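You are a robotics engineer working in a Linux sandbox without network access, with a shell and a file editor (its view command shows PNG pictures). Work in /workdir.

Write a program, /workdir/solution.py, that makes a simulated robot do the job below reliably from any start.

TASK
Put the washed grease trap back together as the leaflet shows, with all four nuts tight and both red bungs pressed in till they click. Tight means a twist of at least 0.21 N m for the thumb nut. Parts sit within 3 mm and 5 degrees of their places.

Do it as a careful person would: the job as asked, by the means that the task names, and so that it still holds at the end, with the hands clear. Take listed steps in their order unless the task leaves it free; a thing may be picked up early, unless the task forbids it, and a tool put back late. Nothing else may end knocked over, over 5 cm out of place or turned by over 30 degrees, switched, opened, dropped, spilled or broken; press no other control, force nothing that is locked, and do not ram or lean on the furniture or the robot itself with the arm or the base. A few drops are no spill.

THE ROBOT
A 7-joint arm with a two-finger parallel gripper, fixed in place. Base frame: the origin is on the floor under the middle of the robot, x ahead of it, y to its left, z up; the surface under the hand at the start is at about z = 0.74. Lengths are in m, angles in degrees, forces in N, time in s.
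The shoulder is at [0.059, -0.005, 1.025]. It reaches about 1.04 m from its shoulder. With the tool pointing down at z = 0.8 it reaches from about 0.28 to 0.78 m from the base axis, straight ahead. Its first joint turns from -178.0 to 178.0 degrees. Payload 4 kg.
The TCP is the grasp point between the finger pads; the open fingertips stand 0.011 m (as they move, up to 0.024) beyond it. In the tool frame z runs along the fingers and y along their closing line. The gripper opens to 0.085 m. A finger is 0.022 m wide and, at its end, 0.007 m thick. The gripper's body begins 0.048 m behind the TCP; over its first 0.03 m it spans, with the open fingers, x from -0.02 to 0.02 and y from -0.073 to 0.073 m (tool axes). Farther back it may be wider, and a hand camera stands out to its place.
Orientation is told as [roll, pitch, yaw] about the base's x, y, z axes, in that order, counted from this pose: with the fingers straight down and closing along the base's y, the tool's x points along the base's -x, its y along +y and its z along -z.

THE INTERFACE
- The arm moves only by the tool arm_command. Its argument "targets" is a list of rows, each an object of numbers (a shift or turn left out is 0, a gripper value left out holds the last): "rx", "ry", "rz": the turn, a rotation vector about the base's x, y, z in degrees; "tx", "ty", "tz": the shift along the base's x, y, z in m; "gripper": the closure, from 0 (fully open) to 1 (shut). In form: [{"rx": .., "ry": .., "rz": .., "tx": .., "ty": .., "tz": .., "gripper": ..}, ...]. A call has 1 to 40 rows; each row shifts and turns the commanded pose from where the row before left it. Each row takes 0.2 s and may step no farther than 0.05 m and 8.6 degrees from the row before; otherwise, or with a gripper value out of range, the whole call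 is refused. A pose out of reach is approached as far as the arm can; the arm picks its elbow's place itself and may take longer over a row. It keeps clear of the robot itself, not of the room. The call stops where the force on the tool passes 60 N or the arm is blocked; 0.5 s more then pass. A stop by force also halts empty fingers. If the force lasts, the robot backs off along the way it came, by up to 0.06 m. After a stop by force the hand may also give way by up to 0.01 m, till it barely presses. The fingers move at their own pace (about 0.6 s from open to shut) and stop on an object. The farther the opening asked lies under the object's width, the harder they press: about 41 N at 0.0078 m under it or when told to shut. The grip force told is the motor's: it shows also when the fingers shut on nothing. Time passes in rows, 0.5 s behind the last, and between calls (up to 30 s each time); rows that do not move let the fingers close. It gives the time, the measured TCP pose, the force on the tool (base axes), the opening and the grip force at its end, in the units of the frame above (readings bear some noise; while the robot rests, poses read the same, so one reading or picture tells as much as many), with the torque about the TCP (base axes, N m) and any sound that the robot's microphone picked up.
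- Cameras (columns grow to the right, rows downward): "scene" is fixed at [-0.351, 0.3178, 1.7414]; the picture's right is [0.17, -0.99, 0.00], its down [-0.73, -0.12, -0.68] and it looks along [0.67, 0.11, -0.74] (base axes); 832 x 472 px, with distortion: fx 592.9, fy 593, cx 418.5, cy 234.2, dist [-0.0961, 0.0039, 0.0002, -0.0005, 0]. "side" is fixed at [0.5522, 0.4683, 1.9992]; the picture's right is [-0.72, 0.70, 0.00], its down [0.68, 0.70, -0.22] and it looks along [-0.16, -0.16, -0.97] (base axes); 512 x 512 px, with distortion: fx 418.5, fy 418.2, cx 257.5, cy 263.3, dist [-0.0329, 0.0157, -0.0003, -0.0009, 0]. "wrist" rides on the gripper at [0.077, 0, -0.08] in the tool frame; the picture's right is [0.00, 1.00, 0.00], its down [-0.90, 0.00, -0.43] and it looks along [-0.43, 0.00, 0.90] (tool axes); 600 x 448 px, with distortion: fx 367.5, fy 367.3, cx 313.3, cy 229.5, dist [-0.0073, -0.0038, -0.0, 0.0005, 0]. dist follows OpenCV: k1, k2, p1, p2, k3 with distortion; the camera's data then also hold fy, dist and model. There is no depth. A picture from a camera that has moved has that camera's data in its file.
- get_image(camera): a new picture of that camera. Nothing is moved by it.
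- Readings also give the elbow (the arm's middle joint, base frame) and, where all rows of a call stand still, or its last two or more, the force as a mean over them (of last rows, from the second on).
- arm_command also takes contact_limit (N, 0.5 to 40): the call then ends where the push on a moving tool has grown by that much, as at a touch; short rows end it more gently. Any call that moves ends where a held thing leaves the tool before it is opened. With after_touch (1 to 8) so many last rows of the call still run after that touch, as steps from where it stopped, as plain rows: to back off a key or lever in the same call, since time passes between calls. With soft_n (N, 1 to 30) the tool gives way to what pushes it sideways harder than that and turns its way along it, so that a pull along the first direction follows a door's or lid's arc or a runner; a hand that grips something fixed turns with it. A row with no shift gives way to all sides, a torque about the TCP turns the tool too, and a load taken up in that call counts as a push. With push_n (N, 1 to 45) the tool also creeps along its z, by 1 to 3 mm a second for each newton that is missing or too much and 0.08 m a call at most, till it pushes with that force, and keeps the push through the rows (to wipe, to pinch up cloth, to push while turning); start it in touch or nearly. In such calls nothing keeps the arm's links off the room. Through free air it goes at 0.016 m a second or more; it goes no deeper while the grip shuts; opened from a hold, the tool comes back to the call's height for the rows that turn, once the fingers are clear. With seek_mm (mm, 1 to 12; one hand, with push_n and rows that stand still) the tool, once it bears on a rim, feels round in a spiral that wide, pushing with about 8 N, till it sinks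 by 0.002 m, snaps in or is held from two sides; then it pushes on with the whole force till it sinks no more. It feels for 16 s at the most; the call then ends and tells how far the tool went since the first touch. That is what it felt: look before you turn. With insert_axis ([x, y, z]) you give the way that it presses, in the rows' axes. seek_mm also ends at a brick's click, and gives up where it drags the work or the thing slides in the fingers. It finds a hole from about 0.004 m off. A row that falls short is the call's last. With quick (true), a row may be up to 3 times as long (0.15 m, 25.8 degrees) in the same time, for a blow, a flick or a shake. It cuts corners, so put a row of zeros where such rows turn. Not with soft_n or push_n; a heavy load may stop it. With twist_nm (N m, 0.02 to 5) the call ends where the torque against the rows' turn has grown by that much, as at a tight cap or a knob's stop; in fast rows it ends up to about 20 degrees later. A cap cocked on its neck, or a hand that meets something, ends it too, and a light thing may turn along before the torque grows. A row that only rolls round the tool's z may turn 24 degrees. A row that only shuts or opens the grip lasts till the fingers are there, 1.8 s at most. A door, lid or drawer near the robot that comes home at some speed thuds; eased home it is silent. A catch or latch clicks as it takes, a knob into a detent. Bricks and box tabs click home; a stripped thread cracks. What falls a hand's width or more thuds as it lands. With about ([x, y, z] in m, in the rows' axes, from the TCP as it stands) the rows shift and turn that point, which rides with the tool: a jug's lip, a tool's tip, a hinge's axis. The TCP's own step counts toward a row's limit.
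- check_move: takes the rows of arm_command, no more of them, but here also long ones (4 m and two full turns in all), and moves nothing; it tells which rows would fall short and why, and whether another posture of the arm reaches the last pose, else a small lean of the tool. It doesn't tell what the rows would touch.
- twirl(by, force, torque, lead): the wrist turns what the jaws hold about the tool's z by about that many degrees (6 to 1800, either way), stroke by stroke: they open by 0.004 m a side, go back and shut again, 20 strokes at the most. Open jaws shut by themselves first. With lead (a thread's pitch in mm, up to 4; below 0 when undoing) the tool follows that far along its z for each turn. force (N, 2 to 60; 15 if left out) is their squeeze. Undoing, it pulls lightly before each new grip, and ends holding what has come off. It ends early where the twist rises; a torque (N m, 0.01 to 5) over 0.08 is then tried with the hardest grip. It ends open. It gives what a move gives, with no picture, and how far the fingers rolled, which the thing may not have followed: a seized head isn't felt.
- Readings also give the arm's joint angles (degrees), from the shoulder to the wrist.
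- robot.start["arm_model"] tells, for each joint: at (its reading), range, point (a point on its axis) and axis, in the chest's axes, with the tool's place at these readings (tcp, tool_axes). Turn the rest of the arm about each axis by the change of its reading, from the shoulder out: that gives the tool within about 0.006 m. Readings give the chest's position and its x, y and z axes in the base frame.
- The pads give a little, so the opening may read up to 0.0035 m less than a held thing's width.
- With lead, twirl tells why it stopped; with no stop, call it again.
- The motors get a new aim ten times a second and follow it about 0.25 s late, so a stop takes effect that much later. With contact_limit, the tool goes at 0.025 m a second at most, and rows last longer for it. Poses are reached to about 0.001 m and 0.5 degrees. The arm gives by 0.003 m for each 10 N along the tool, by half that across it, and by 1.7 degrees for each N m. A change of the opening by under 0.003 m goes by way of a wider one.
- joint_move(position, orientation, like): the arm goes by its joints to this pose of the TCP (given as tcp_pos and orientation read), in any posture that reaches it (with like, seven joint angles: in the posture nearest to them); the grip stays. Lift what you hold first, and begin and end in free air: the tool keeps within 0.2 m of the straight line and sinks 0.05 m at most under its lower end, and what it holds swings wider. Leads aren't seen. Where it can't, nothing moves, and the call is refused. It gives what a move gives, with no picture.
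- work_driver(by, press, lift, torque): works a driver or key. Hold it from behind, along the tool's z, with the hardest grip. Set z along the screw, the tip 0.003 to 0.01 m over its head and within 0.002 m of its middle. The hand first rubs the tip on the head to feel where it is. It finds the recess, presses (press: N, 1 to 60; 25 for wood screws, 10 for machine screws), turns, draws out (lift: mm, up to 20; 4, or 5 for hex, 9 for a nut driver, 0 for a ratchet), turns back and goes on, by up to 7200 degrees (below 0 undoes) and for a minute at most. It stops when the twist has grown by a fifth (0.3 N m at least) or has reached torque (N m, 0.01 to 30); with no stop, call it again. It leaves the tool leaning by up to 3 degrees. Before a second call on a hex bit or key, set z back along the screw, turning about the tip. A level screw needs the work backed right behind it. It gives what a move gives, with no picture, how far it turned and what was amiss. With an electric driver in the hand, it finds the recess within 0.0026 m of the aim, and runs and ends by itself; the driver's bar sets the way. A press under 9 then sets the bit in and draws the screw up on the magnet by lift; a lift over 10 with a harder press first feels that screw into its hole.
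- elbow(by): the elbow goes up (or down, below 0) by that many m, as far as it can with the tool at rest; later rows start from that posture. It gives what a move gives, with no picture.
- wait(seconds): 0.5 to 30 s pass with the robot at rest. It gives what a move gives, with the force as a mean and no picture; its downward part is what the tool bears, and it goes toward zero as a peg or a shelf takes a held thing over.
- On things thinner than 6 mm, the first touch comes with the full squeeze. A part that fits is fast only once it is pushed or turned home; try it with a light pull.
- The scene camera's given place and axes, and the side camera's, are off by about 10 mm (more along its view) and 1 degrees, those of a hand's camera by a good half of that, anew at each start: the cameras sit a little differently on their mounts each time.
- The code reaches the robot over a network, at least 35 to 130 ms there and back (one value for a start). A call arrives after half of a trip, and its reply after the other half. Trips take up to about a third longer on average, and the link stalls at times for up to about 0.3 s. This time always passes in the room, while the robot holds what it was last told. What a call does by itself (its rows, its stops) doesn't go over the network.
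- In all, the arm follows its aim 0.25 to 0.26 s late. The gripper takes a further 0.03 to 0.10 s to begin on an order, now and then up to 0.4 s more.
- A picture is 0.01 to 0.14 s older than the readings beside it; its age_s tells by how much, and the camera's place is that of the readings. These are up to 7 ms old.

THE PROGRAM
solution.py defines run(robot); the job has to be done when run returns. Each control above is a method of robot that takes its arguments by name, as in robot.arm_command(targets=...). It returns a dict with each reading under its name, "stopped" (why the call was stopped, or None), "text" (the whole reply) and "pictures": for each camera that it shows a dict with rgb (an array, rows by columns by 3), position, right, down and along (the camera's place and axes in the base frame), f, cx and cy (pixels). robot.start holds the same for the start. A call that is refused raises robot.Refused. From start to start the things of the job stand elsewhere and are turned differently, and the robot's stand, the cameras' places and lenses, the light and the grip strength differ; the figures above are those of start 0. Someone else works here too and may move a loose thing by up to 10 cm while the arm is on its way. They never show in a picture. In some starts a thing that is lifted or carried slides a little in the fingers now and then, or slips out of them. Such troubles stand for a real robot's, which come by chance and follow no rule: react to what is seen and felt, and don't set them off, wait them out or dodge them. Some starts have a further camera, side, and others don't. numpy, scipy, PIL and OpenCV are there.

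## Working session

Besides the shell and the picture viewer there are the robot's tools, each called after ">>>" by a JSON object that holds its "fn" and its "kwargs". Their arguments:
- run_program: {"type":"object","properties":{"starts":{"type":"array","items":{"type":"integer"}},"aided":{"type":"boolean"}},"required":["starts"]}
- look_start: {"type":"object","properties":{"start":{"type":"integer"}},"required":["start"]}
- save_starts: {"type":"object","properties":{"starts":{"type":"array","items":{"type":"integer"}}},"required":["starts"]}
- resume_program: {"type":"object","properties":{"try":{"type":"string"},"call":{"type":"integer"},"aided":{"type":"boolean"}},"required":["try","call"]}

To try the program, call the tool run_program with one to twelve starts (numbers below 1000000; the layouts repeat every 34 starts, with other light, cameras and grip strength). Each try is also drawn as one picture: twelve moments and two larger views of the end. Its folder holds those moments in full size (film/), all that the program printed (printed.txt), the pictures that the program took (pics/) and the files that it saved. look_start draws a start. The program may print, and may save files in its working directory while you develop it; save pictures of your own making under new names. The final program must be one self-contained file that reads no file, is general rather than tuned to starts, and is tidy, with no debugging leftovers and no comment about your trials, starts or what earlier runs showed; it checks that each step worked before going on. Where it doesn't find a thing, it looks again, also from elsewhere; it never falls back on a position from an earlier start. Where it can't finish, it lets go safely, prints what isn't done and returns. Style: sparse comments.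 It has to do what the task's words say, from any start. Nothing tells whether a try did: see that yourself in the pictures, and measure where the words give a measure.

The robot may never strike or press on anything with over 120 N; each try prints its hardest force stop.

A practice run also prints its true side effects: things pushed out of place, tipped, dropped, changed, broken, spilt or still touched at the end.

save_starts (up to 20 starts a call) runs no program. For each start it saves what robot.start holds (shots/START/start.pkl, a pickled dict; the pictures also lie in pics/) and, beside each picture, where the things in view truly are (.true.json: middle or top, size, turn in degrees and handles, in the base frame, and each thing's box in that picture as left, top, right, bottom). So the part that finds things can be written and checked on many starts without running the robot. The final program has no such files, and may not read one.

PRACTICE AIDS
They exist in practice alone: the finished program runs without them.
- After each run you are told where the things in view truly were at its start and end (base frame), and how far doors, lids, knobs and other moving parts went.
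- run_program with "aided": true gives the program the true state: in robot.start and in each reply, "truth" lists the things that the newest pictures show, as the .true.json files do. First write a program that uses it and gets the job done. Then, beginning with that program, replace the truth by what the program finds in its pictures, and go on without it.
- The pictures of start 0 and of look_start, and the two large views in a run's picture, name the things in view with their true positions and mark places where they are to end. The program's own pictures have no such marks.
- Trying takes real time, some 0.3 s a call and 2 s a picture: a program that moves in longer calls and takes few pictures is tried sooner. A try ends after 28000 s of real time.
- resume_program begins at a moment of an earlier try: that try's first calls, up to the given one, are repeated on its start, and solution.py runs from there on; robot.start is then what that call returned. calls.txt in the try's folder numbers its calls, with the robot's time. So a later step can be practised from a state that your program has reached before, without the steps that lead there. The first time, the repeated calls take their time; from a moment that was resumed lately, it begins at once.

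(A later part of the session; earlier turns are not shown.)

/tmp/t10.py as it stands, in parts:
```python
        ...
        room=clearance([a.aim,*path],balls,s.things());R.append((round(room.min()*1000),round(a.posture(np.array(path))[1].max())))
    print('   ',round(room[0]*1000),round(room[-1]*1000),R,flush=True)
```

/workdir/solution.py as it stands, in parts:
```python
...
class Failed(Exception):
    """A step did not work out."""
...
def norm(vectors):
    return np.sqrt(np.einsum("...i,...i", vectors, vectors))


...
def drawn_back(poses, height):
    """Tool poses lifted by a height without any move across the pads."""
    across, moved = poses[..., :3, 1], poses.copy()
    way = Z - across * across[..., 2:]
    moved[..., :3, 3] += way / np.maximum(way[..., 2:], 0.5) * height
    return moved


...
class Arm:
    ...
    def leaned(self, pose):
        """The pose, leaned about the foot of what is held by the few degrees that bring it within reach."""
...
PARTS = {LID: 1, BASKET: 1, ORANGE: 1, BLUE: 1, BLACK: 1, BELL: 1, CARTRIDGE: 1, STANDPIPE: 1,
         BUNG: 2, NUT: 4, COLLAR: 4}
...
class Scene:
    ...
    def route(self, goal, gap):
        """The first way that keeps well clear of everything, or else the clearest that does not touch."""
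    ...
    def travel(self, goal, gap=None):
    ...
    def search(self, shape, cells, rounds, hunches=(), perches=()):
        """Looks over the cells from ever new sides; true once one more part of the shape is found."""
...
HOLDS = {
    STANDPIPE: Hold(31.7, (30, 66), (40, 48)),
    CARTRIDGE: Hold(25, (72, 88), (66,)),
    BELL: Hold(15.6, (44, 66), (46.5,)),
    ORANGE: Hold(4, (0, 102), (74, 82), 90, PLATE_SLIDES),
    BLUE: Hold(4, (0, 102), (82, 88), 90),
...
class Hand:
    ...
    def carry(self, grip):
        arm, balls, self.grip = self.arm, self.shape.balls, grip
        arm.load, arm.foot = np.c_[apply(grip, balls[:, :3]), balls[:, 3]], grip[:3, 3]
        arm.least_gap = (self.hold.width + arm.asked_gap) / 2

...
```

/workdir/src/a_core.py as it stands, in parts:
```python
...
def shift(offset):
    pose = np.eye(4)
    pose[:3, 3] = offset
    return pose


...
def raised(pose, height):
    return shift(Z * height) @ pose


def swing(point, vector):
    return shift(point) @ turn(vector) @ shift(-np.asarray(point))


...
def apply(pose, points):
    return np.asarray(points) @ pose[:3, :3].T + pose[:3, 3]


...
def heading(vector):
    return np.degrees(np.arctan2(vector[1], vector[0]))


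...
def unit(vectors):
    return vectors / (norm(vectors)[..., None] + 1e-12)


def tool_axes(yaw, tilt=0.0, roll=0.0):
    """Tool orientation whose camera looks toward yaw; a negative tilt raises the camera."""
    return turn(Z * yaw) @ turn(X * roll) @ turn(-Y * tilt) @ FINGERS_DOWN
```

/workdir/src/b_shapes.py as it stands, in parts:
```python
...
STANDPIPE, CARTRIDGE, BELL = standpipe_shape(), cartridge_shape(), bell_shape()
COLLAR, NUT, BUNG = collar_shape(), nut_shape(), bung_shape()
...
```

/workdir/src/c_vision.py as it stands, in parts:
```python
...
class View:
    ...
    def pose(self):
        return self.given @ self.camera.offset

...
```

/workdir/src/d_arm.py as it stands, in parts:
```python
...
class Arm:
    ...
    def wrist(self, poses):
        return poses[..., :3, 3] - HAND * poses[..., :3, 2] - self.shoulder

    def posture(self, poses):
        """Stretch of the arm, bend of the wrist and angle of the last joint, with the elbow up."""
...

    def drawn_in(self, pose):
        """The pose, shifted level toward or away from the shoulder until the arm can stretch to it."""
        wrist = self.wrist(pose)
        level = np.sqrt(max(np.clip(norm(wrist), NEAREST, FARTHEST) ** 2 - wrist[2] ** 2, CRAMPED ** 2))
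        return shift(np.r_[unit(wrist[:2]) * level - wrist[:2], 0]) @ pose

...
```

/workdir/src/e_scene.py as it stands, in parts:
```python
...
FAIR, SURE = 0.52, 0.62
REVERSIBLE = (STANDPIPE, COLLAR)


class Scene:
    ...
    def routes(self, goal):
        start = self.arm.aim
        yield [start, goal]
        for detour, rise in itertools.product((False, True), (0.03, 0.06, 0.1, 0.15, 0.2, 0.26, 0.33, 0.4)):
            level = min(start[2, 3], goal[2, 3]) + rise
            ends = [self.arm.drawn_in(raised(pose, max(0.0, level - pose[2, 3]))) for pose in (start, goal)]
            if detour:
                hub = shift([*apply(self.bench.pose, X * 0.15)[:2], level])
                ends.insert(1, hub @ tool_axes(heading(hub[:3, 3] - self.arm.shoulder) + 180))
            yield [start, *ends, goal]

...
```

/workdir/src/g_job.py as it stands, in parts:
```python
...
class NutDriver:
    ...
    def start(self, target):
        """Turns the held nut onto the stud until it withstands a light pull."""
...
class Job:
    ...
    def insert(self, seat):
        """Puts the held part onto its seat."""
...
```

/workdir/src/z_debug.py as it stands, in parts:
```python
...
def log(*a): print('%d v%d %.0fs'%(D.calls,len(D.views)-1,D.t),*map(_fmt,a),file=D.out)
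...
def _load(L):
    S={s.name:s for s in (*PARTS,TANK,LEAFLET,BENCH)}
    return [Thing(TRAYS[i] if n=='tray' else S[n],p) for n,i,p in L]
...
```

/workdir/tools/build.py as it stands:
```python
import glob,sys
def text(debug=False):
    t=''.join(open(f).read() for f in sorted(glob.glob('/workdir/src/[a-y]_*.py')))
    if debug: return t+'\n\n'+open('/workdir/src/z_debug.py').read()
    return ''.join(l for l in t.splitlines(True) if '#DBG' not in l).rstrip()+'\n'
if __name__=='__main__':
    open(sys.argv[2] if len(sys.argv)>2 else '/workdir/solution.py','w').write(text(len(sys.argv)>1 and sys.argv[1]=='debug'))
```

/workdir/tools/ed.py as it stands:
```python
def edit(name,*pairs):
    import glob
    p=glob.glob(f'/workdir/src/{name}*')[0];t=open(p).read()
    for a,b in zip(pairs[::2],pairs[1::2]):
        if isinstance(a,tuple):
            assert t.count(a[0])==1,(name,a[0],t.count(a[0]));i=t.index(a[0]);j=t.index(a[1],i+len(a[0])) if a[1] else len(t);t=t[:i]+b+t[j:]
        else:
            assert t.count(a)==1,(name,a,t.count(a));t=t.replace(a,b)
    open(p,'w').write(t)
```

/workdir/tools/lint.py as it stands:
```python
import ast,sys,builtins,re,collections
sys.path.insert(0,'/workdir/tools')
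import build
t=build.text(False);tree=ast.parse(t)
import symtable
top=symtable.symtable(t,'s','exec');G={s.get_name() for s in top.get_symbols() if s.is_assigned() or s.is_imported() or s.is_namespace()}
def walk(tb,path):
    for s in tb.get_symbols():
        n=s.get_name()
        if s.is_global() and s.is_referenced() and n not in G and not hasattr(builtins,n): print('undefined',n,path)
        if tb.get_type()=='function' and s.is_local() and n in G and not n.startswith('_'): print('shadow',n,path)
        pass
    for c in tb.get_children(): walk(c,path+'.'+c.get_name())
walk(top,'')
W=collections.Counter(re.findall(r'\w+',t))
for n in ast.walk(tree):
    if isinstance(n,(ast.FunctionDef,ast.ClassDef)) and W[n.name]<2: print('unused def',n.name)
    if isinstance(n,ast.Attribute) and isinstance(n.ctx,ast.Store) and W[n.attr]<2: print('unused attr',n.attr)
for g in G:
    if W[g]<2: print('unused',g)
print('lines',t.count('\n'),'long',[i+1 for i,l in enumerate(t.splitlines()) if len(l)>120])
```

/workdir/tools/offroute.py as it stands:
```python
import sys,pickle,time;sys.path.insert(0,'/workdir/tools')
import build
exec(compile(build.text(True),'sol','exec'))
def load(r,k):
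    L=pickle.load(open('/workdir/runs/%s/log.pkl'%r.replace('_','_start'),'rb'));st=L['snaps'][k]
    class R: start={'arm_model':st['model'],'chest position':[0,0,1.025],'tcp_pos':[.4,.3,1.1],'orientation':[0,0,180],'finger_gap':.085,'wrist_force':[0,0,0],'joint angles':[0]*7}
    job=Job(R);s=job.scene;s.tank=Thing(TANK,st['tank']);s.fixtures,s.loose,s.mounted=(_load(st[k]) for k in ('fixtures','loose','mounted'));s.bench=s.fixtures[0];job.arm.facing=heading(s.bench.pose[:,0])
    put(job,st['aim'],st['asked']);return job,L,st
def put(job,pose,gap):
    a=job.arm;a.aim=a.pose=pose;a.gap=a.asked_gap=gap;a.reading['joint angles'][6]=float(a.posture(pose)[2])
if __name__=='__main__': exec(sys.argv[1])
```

```bash
cd /workdir && export OMP_NUM_THREADS=1 OPENBLAS_NUM_THREADS=1; grep -n "class Failed" -B2 -A14 src/a_core.py; python3 - <<'E'
import sys;sys.path.insert(0,'/workdir/tools')
from ed import edit
edit('d_','''    def drawn_in(self, pose):
''','''    def unbent(self, pose, most):
        """The pose, leaned about the foot of what is held until the wrist bends by no more than so many degrees."""
        axis, pivot = unit(np.cross(self.wrist(pose), Z)), apply(pose, self.foot)
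        trials = (swing(pivot, axis * angle) @ pose for angle in range(0, 41, 2))
        return next((trial for trial in trials if self.posture(trial)[1] <= most), pose)

    def drawn_in(self, pose):
''')
edit('e_','''        start = self.arm.aim
        yield [start, goal]
        for detour, rise in itertools.product((False, True), (0.03, 0.06, 0.1, 0.15, 0.2, 0.26, 0.33, 0.4)):
            level = min(start[2, 3], goal[2, 3]) + rise
            ends = [self.arm.drawn_in(raised(pose, max(0.0, level - pose[2, 3]))) for pose in (start, goal)]
            if detour:
                hub = shift([*apply(self.bench.pose, X * 0.15)[:2], level])
                ends.insert(1, hub @ tool_axes(heading(hub[:3, 3] - self.arm.shoulder) + 180))
''','''        arm, start = self.arm, self.arm.aim
        yield [start, goal]
        for bend, detour, rise in itertools.product((180, 104, 90), (False, True), RISES):
            level = min(start[2, 3], goal[2, 3]) + rise
            ends = [raised(pose, max(0.0, level - pose[2, 3])) for pose in (start, goal)]
            ends = [arm.drawn_in(arm.unbent(pose, bend)) for pose in ends]
            if detour:
                hub = shift([*apply(self.bench.pose, X * 0.15)[:2], level])
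                ends.insert(1, hub @ tool_axes(heading(hub[:3, 3] - arm.shoulder) + 180))
''','''REVERSIBLE = (STANDPIPE, COLLAR)
''','''REVERSIBLE = (STANDPIPE, COLLAR)
RISES = (0.03, 0.06, 0.1, 0.15, 0.2, 0.26, 0.33, 0.4)
''')
E
sed -i 's/,R,flush/,R[17:25],R[33:41],flush/' /tmp/t10.py
timeout 200 python3 tools/offroute.py "$(cat /tmp/t10.py)" 0 > /tmp/o1.txt & timeout 200 python3 tools/offroute.py "$(cat /tmp/t10.py)" 1; wait; cat /tmp/o1.txt
```

```text
18-
19-
20:class Failed(Exception):
21-    """A step did not work out."""
22-
23-
24-class Slipped(Failed):
25-    """The held part has left the fingers."""
26-
27-
28-class Stuck(Failed):
29-    """The held part withstands a light pull."""
30-
31-
32-# ---------------------------------------------------------------- poses (4 x 4, metres, degrees)
33-
34-def shift(offset):
0 v-1 0s chosen 19.8 tilt 16 [-7.22 0.000 27.5] 45.5 [0.349 -0.55 0.747] 0.000
    [  0.718  98.841 -11.164] [True, True] 6.224066390041494 True [  0.61  64.16 106.22]
    9 30 [(-8, 103), (4, 102), (9, 103), (9, 102), (9, 102), (9, 101), (9, 105), (9, 105)] [(-9, 92), (4, 94), (9, 96), (9, 96), (9, 96), (9, 96), (9, 96), (9, 95)]
0 v-1 0s chosen 18.5 tilt 16 [-7.22 0.000 27.5] 45.5 [0.35 -0.551 0.747] 0.000
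    [ 0.72  99.446 -9.041] [True, True] 6.224066390041494 True [  0.61  64.23 106.27]
    11 30 [(-9, 104), (4, 102), (11, 104), (11, 102), (11, 102), (11, 101), (11, 105), (11, 105)] [(-8, 93), (4, 94), (10, 96), (11, 96), (11, 96), (11, 96), (11, 96), (11, 96)]
0 v-1 0s chosen 20.6 tilt 16 [-3.84 0.000 30.7] 45.5 [0.348 -0.552 0.747] 0.000
    [ 0.717 98.884 -6.641] [True, True] 6.224066390041494 True [  0.61  64.7  106.84]
    9 30 [(-6, 103), (5, 102), (9, 103), (9, 102), (9, 102), (9, 101), (9, 104), (9, 103)] [(-6, 93), (5, 94), (9, 96), (9, 96), (9, 96), (9, 96), (9, 96), (9, 95)]
0 v-1 0s chosen 16.1 tilt 16 [-7.22 0.000 27.5] 45.5 [0.351 -0.55 0.748] 0.000
    [  0.721 100.174  -4.755] [True, True] 6.224066390041494 True [  0.61  64.16 106.29]
    15 30 [(-7, 99), (5, 103), (15, 99), (15, 103), (15, 103), (15, 102), (15, 100), (15, 104)] [(-7, 93), (5, 95), (15, 97), (15, 97), (15, 97), (15, 97), (15, 97), (15, 96)]
0 v-1 0s chosen 17.4 tilt 16 [-10.2 0.000 27.5] 45.5 [0.35 -0.55 0.746] 0.000
    [  0.721 100.121 -11.29 ] [True, True] 6.224066390041494 True [  0.61  64.16 105.96]
    11 30 [(-10, 99), (2, 103), (11, 99), (11, 103), (11, 103), (11, 101), (11, 104), (11, 103)] [(-10, 93), (2, 95), (11, 97), (11, 97), (11, 97), (11, 97), (11, 97), (11, 96)]
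0 v-1 0s chosen 20.5 tilt 16 [-7.22 0.000 27.5] 45.5 [0.349 -0.551 0.747] 0.000
    [ 0.72  99.425 -8.958] [True, True] 6.224066390041494 True [  0.61  64.18 106.38]
    11 30 [(-8, 104), (4, 102), (11, 104), (11, 102), (11, 102), (11, 101), (11, 105), (11, 105)] [(-8, 93), (4, 94), (11, 96), (11, 96), (11, 96), (11, 96), (11, 96), (11, 96)]
0 v-1 0s chosen 17.7 tilt 16 [-7.22 0.000 27.5] 45.5 [0.35 -0.551 0.746] 0.000
    [ 0.72  99.735 -6.871] [True, True] 6.224066390041494 True [  0.61  64.13 106.2 ]
    13 30 [(-8, 99), (4, 103), (13, 104), (13, 102), (13, 102), (13, 101), (13, 104), (13, 105)] [(-8, 93), (4, 95), (12, 96), (13, 97), (13, 97), (13, 96), (13, 96), (13, 96)]
0 v-1 0s chosen 18.6 tilt 16 [-10.2 0.000 27.5] 45.5 [0.35 -0.551 0.747] 0.000
    [  0.721  99.844 -13.416] [True, True] 6.224066390041494 True [  0.61  64.11 106.03]
    10 30 [(-9, 99), (3, 103), (10, 104), (10, 103), (10, 103), (10, 101), (10, 104), (10, 104)] [(-9, 93), (3, 95), (10, 96), (10, 97), (10, 97), (10, 96), (10, 97), (10, 96)]
```

```bash
cd /workdir && export OMP_NUM_THREADS=1 OPENBLAS_NUM_THREADS=1; python3 - <<'E'
import sys;sys.path.insert(0,'/workdir/tools')
from ed import edit
edit('a_','''class Slipped(Failed):
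''','''class Blocked(Failed):
    """There is no clear way to a pose."""


class Slipped(Failed):
''')
edit('e_','(180, 104, 90)','(180, 100)','raise Failed("there is no clear way")','raise Blocked("there is no clear way")')
edit('f_','''        arm = self.arm
        self.scene.travel(raised(pose, 0.03), 0.0)
        if not arm.settle''','''        arm = self.arm
        if not self.approach(raised(pose, 0.03), 0.0):
            return
        if not arm.settle''','''    def drag(self, pose, step):
''','''    def approach(self, pose, gap):
        """Takes the empty hand to a pose; false if there is no clear way to it."""
        with contextlib.suppress(Blocked):
            self.scene.travel(pose, gap)
            return True
        return False

    def drag(self, pose, step):
''','''        scene.travel(drawn_back(thing.pose @ grasp, 0.06), opening)
''','''        if not self.approach(drawn_back(thing.pose @ grasp, 0.06), opening):
            return False
''','''"""Takes a thing; false if it turns out not to be where it was."""''','''"""Takes a thing; false if there is no way to it or it turns out not to be where it was."""''')
E
python3 tools/build.py; python3 tools/lint.py; diff v/final_040.py solution.py
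cat > /tmp/t11.py <<'E'
import glob,re
runs={}
for f in sorted(glob.glob('/workdir/runs/0[23]*/log.pkl')):
    m=re.search(r'(\d+)_start(\d+)',f)
    if int(m[1]) in (20,21,24,28,29,34): runs[int(m[2])%34]=m[1]+'_'+m[2]
S={x.name:x for x in PARTS}
for lay in sorted(runs)[int(sys.argv[2])::2]:
    try: job,L,st=load(runs[lay],0)
    except Exception as e: print(lay,'skip');continue
    s=job.scene;a=job.arm;h=job.hand;o=[];n=0
    for u,v in zip(L['views'][11:],L['views'][12:]):
        if norm(u['tool'][:3,3]-v['tool'][:3,3])<.1 or not(u['held'] and v['held']): continue
        T=_load(u['things']);s.things=lambda *b:T
        h.shape=S[u['held'][0]];h.hold=HOLDS[h.shape];h.carry(u['held'][1])
        put(job,a.leaned(raised(u['tool'],.052)),u['gap']);n+=1
        cnt=[0];r=Scene.routes
        def routes(goal):
            for c in r(s,goal): cnt[0]+=1;yield c
            cnt[0]=99
        s.routes=routes;p=s.route(v['tool'],u['gap'])
        if cnt[0]>17: o.append((h.shape.name,cnt[0],p is not None))
    print(lay,n,o,flush=True)
E
timeout 130 python3 tools/offroute.py "$(cat /tmp/t11.py)" 0 > /tmp/o1.txt & timeout 130 python3 tools/offroute.py "$(cat /tmp/t11.py)" 1; wait; cat /tmp/o1.txt
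```

```text
shadow hy .Shape.frame
shadow hy .Shape.block
shadow hy .tray_shape
undefined self .Scene.top
unused def run
unused run
lines 2355 long []
23a24,27
> class Blocked(Failed):
>     """There is no clear way to a pose."""
> 
> 
986a991,996
>     def unbent(self, pose, most):
>         """The pose, leaned about the foot of what is held until the wrist bends by no more than so many degrees."""
>         axis, pivot = unit(np.cross(self.wrist(pose), Z)), apply(pose, self.foot)
>         trials = (swing(pivot, axis * angle) @ pose for angle in range(0, 41, 2))
>         return next((trial for trial in trials if self.posture(trial)[1] <= most), pose)
> 
1110a1121
> RISES = (0.03, 0.06, 0.1, 0.15, 0.2, 0.26, 0.33, 0.4)
1144c1155
<         start = self.arm.aim
---
>         arm, start = self.arm, self.arm.aim
1146c1157
<         for detour, rise in itertools.product((False, True), (0.03, 0.06, 0.1, 0.15, 0.2, 0.26, 0.33, 0.4)):
---
>         for bend, detour, rise in itertools.product((180, 100), (False, True), RISES):
1148c1159,1160
<             ends = [self.arm.drawn_in(raised(pose, max(0.0, level - pose[2, 3]))) for pose in (start, goal)]
---
>             ends = [raised(pose, max(0.0, level - pose[2, 3])) for pose in (start, goal)]
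>             ends = [arm.drawn_in(arm.unbent(pose, bend)) for pose in ends]
1151c1163
<                 ends.insert(1, hub @ tool_axes(heading(hub[:3, 3] - self.arm.shoulder) + 180))
---
>                 ends.insert(1, hub @ tool_axes(heading(hub[:3, 3] - arm.shoulder) + 180))
1177c1189
<                 raise Failed("there is no clear way")
---
>                 raise Blocked("there is no clear way")
1801a1814,1820
>     def approach(self, pose, gap):
>         """Takes the empty hand to a pose; false if there is no clear way to it."""
>         with contextlib.suppress(Blocked):
>             self.scene.travel(pose, gap)
>             return True
>         return False
> 
1804c1823,1824
<         self.scene.travel(raised(pose, 0.03), 0.0)
---
>         if not self.approach(raised(pose, 0.03), 0.0):
>             return
1835c1855
<         """Takes a thing; false if it turns out not to be where it was."""
---
>         """Takes a thing; false if there is no way to it or it turns out not to be where it was."""
1838c1858,1859
<         scene.travel(drawn_back(thing.pose @ grasp, 0.06), opening)
---
>         if not self.approach(drawn_back(thing.pose @ grasp, 0.06), opening):
>             return False
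1 11 []
3 12 []
5 19 []
7 18 []
9 20 []
11 20 []
13 20 []
15 19 []
17 18 []
19 19 []
21 19 []
23 19 []
25 18 []
27 19 []
29 18 []
31 8 []
33 13 []
0 7 []
2 7 []
4 13 []
6 19 []
8 19 []
10 19 []
12 18 []
14 16 []
16 20 []
18 20 []
20 18 [('standpipe', 21, True)]
22 18 []
24 18 []
26 23 []
28 18 []
30 20 [('nut', 21, True)]
32 20 []
```

```bash
cd /workdir && python3 -c "
import cv2,numpy as np
T=[]
for n in range(136,147):
    im=cv2.imread('runs/041_start%d/film.png'%n)[600:1000,692:1228].copy();cv2.putText(im,str(n),(8,36),0,1.2,(0,0,255),3);T.append(im)
T.append(T[0]*0)
cv2.imwrite('/tmp/ends.png',np.vstack([np.hstack(T[i:i+3]) for i in range(0,12,3)]))"; cat tools/smoke.py | head -30
```

```text
# usage: smoke.py RUN_start snapindex "code"  : runs code paths against a fake robot that replays the nearest stored picture
import sys,pickle,glob,time;sys.path.insert(0,'/workdir/tools')
import build
exec(compile(build.text(True),'sol','exec'))
open('/tmp/sol.py','w').write(build.text(True))
d='/workdir/runs/'+sys.argv[1].replace('_','_start');L=pickle.load(open(d+'/log.pkl','rb'));M=L['views'];st=L['snaps'][int(sys.argv[2])]
F=sorted(glob.glob(d+'/pics/*_wrist.png'),key=lambda f:int(f.split('/')[-1].split('_')[0]))[-len(M):]
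class Fake:
    class Refused(Exception): pass
    def __init__(s): s.T=st['aim'].copy();s.g=.085;s.t=0;s.start=dict(s.rd(),arm_model=st['model'])
    def rd(s):
        return {'t':s.t,'tcp_pos':s.T[:3,3].tolist(),'orientation':Rotation.from_matrix((s.T@FINGERS_DOWN)[:3,:3]).as_euler('xyz',degrees=True).tolist(),'wrist_force':[0,0,0],'torque':[0,0,0],'finger_gap':s.g,'grip_force':0,'joint angles':[0]*6+[float(D.job.arm.posture(s.T)[2]) if D.job and hasattr(D.job,'arm') else 0],'chest position':[0,0,1.025],'stopped':None,'text':''}
    def arm_command(s,targets,**k):
        assert 1<=len(targets)<=40
        for r in targets:
            s.T=shift([r.get(a,0) for a in('tx','ty','tz')])@swing(s.T[:3,3],np.array([r.get(a,0.) for a in('rx','ry','rz')]))@s.T;s.t+=.2
            if 'gripper' in r: s.g=.085*(1-r['gripper'])
        return s.rd()
    def wait(s,seconds): return s.rd()
    def elbow(s,by): return s.rd()
    def get_image(s,camera):
        i=min(range(len(M)),key=lambda i:norm(M[i]['tool'][:3,3]-s.T[:3,3])+norm(turn_between(M[i]['tool'],s.T))/900)
        return {'pictures':{'wrist':dict(M[i],rgb=cv2.imread(F[i])[...,::-1])}}
D.robot=Spy(Fake());D.f=open('/dev/null','w');job=Job(D.robot);scene=s=job.scene;hand=job.hand;a=job.arm
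a.camera.offset,a.camera.white=st['offset'],st['white']
s.tank=Thing(TANK,st['tank']);s.fixtures,s.loose,s.mounted=(_load(st[k]) for k in ('fixtures','loose','mounted'));s.bench=s.fixtures[0];a.facing=heading(s.bench.pose[:,0]);s.look()
job.steps=steps=leaflet_steps(s.tank);t0=time.time()
try: exec(sys.argv[3])
except Failed as f: print('Failed',f)
print('time',time.time()-t0)
```

View /tmp/ends.png

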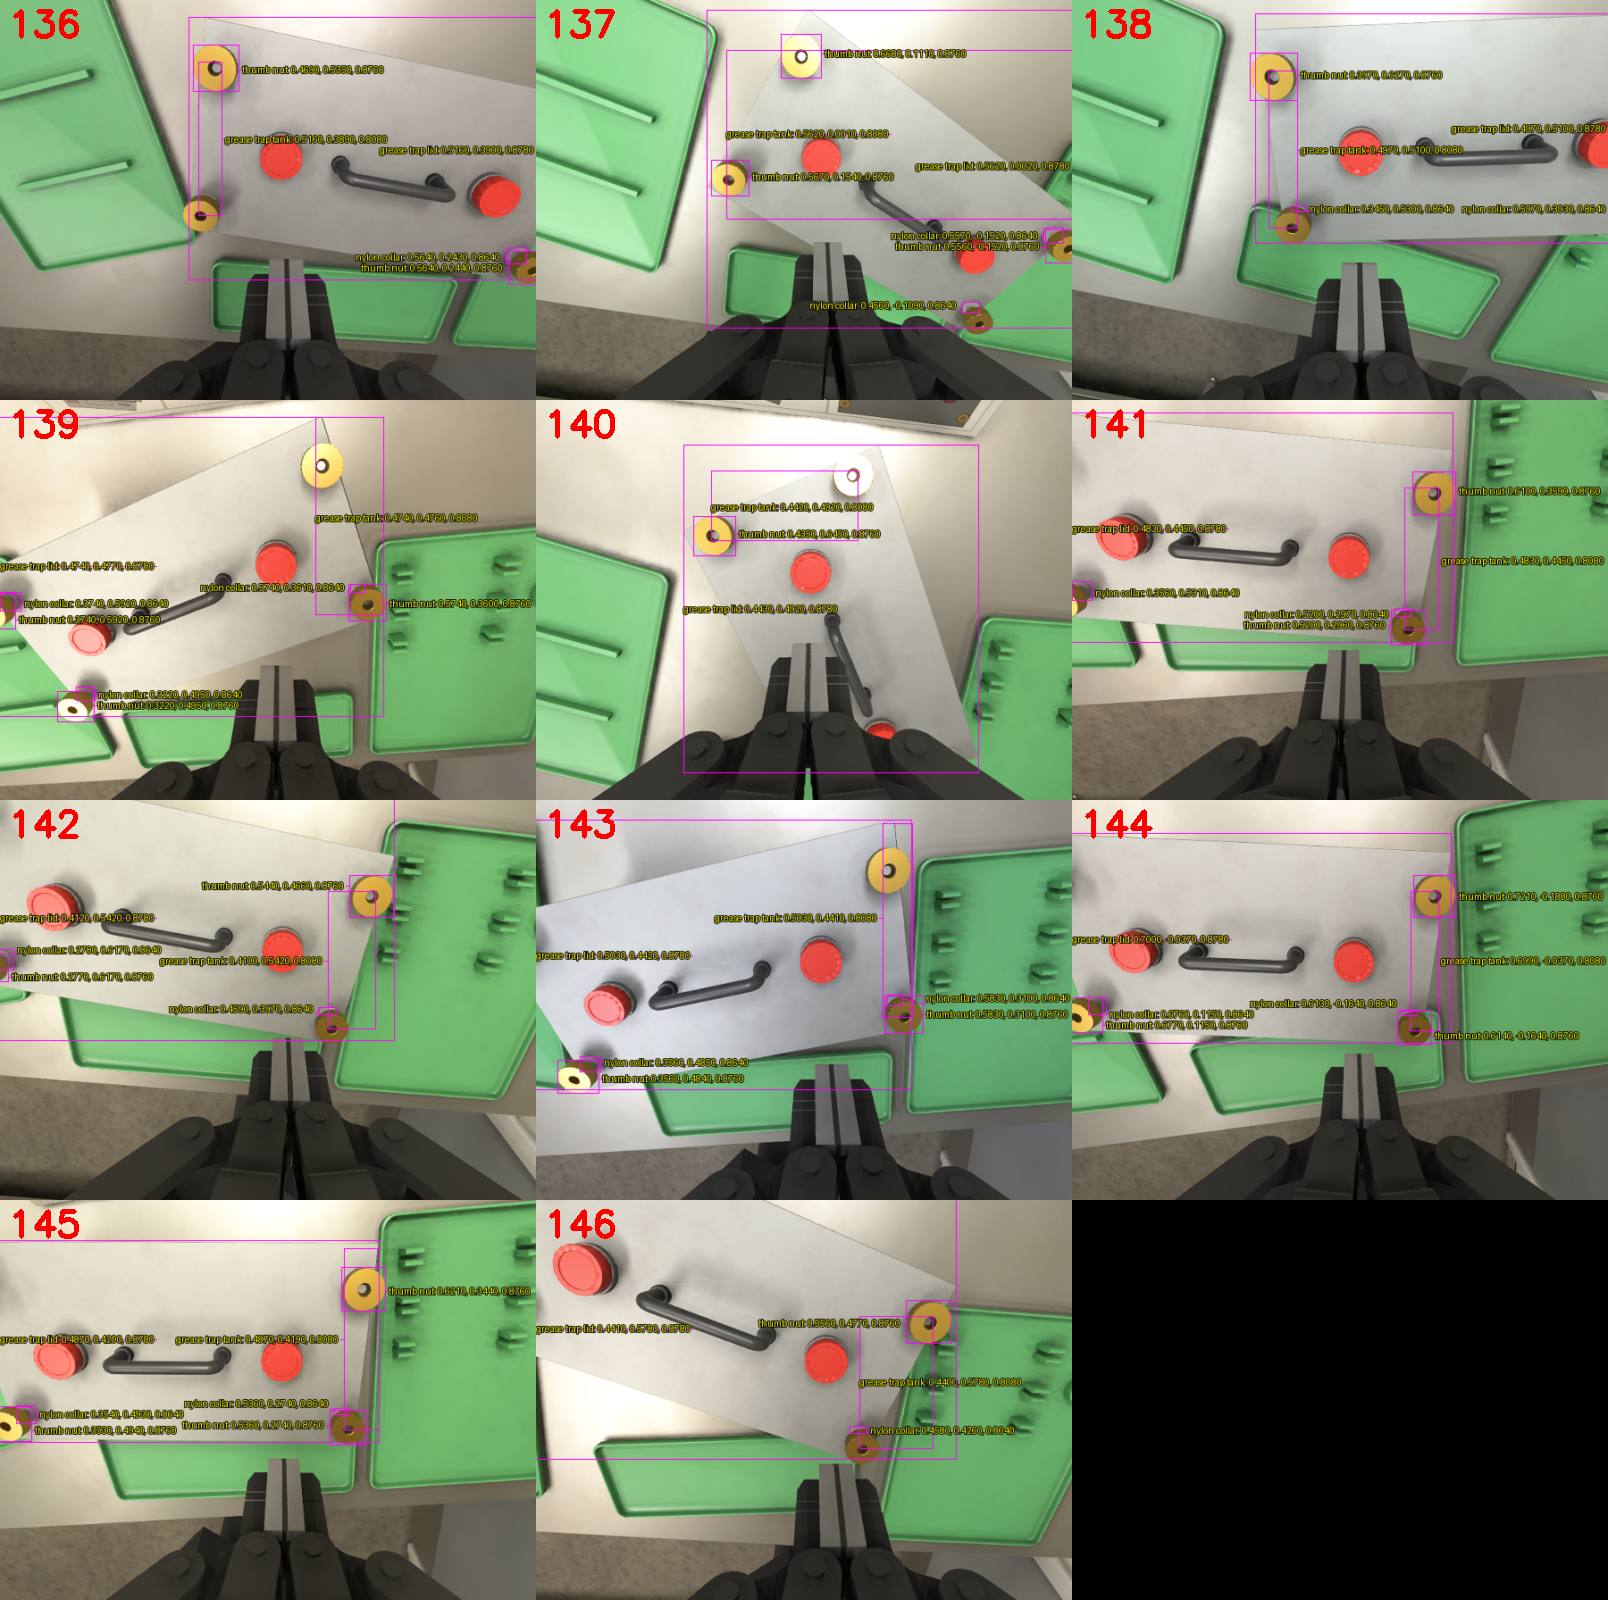

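```bash
cd /workdir && python3 tools/build.py && python3 -m py_compile solution.py && cp solution.py v/final_046.py && cp -r src v/src_046 && grep -c "DBG" solution.py; wc -l solution.py
```

```text
0
2355 solution.py
```

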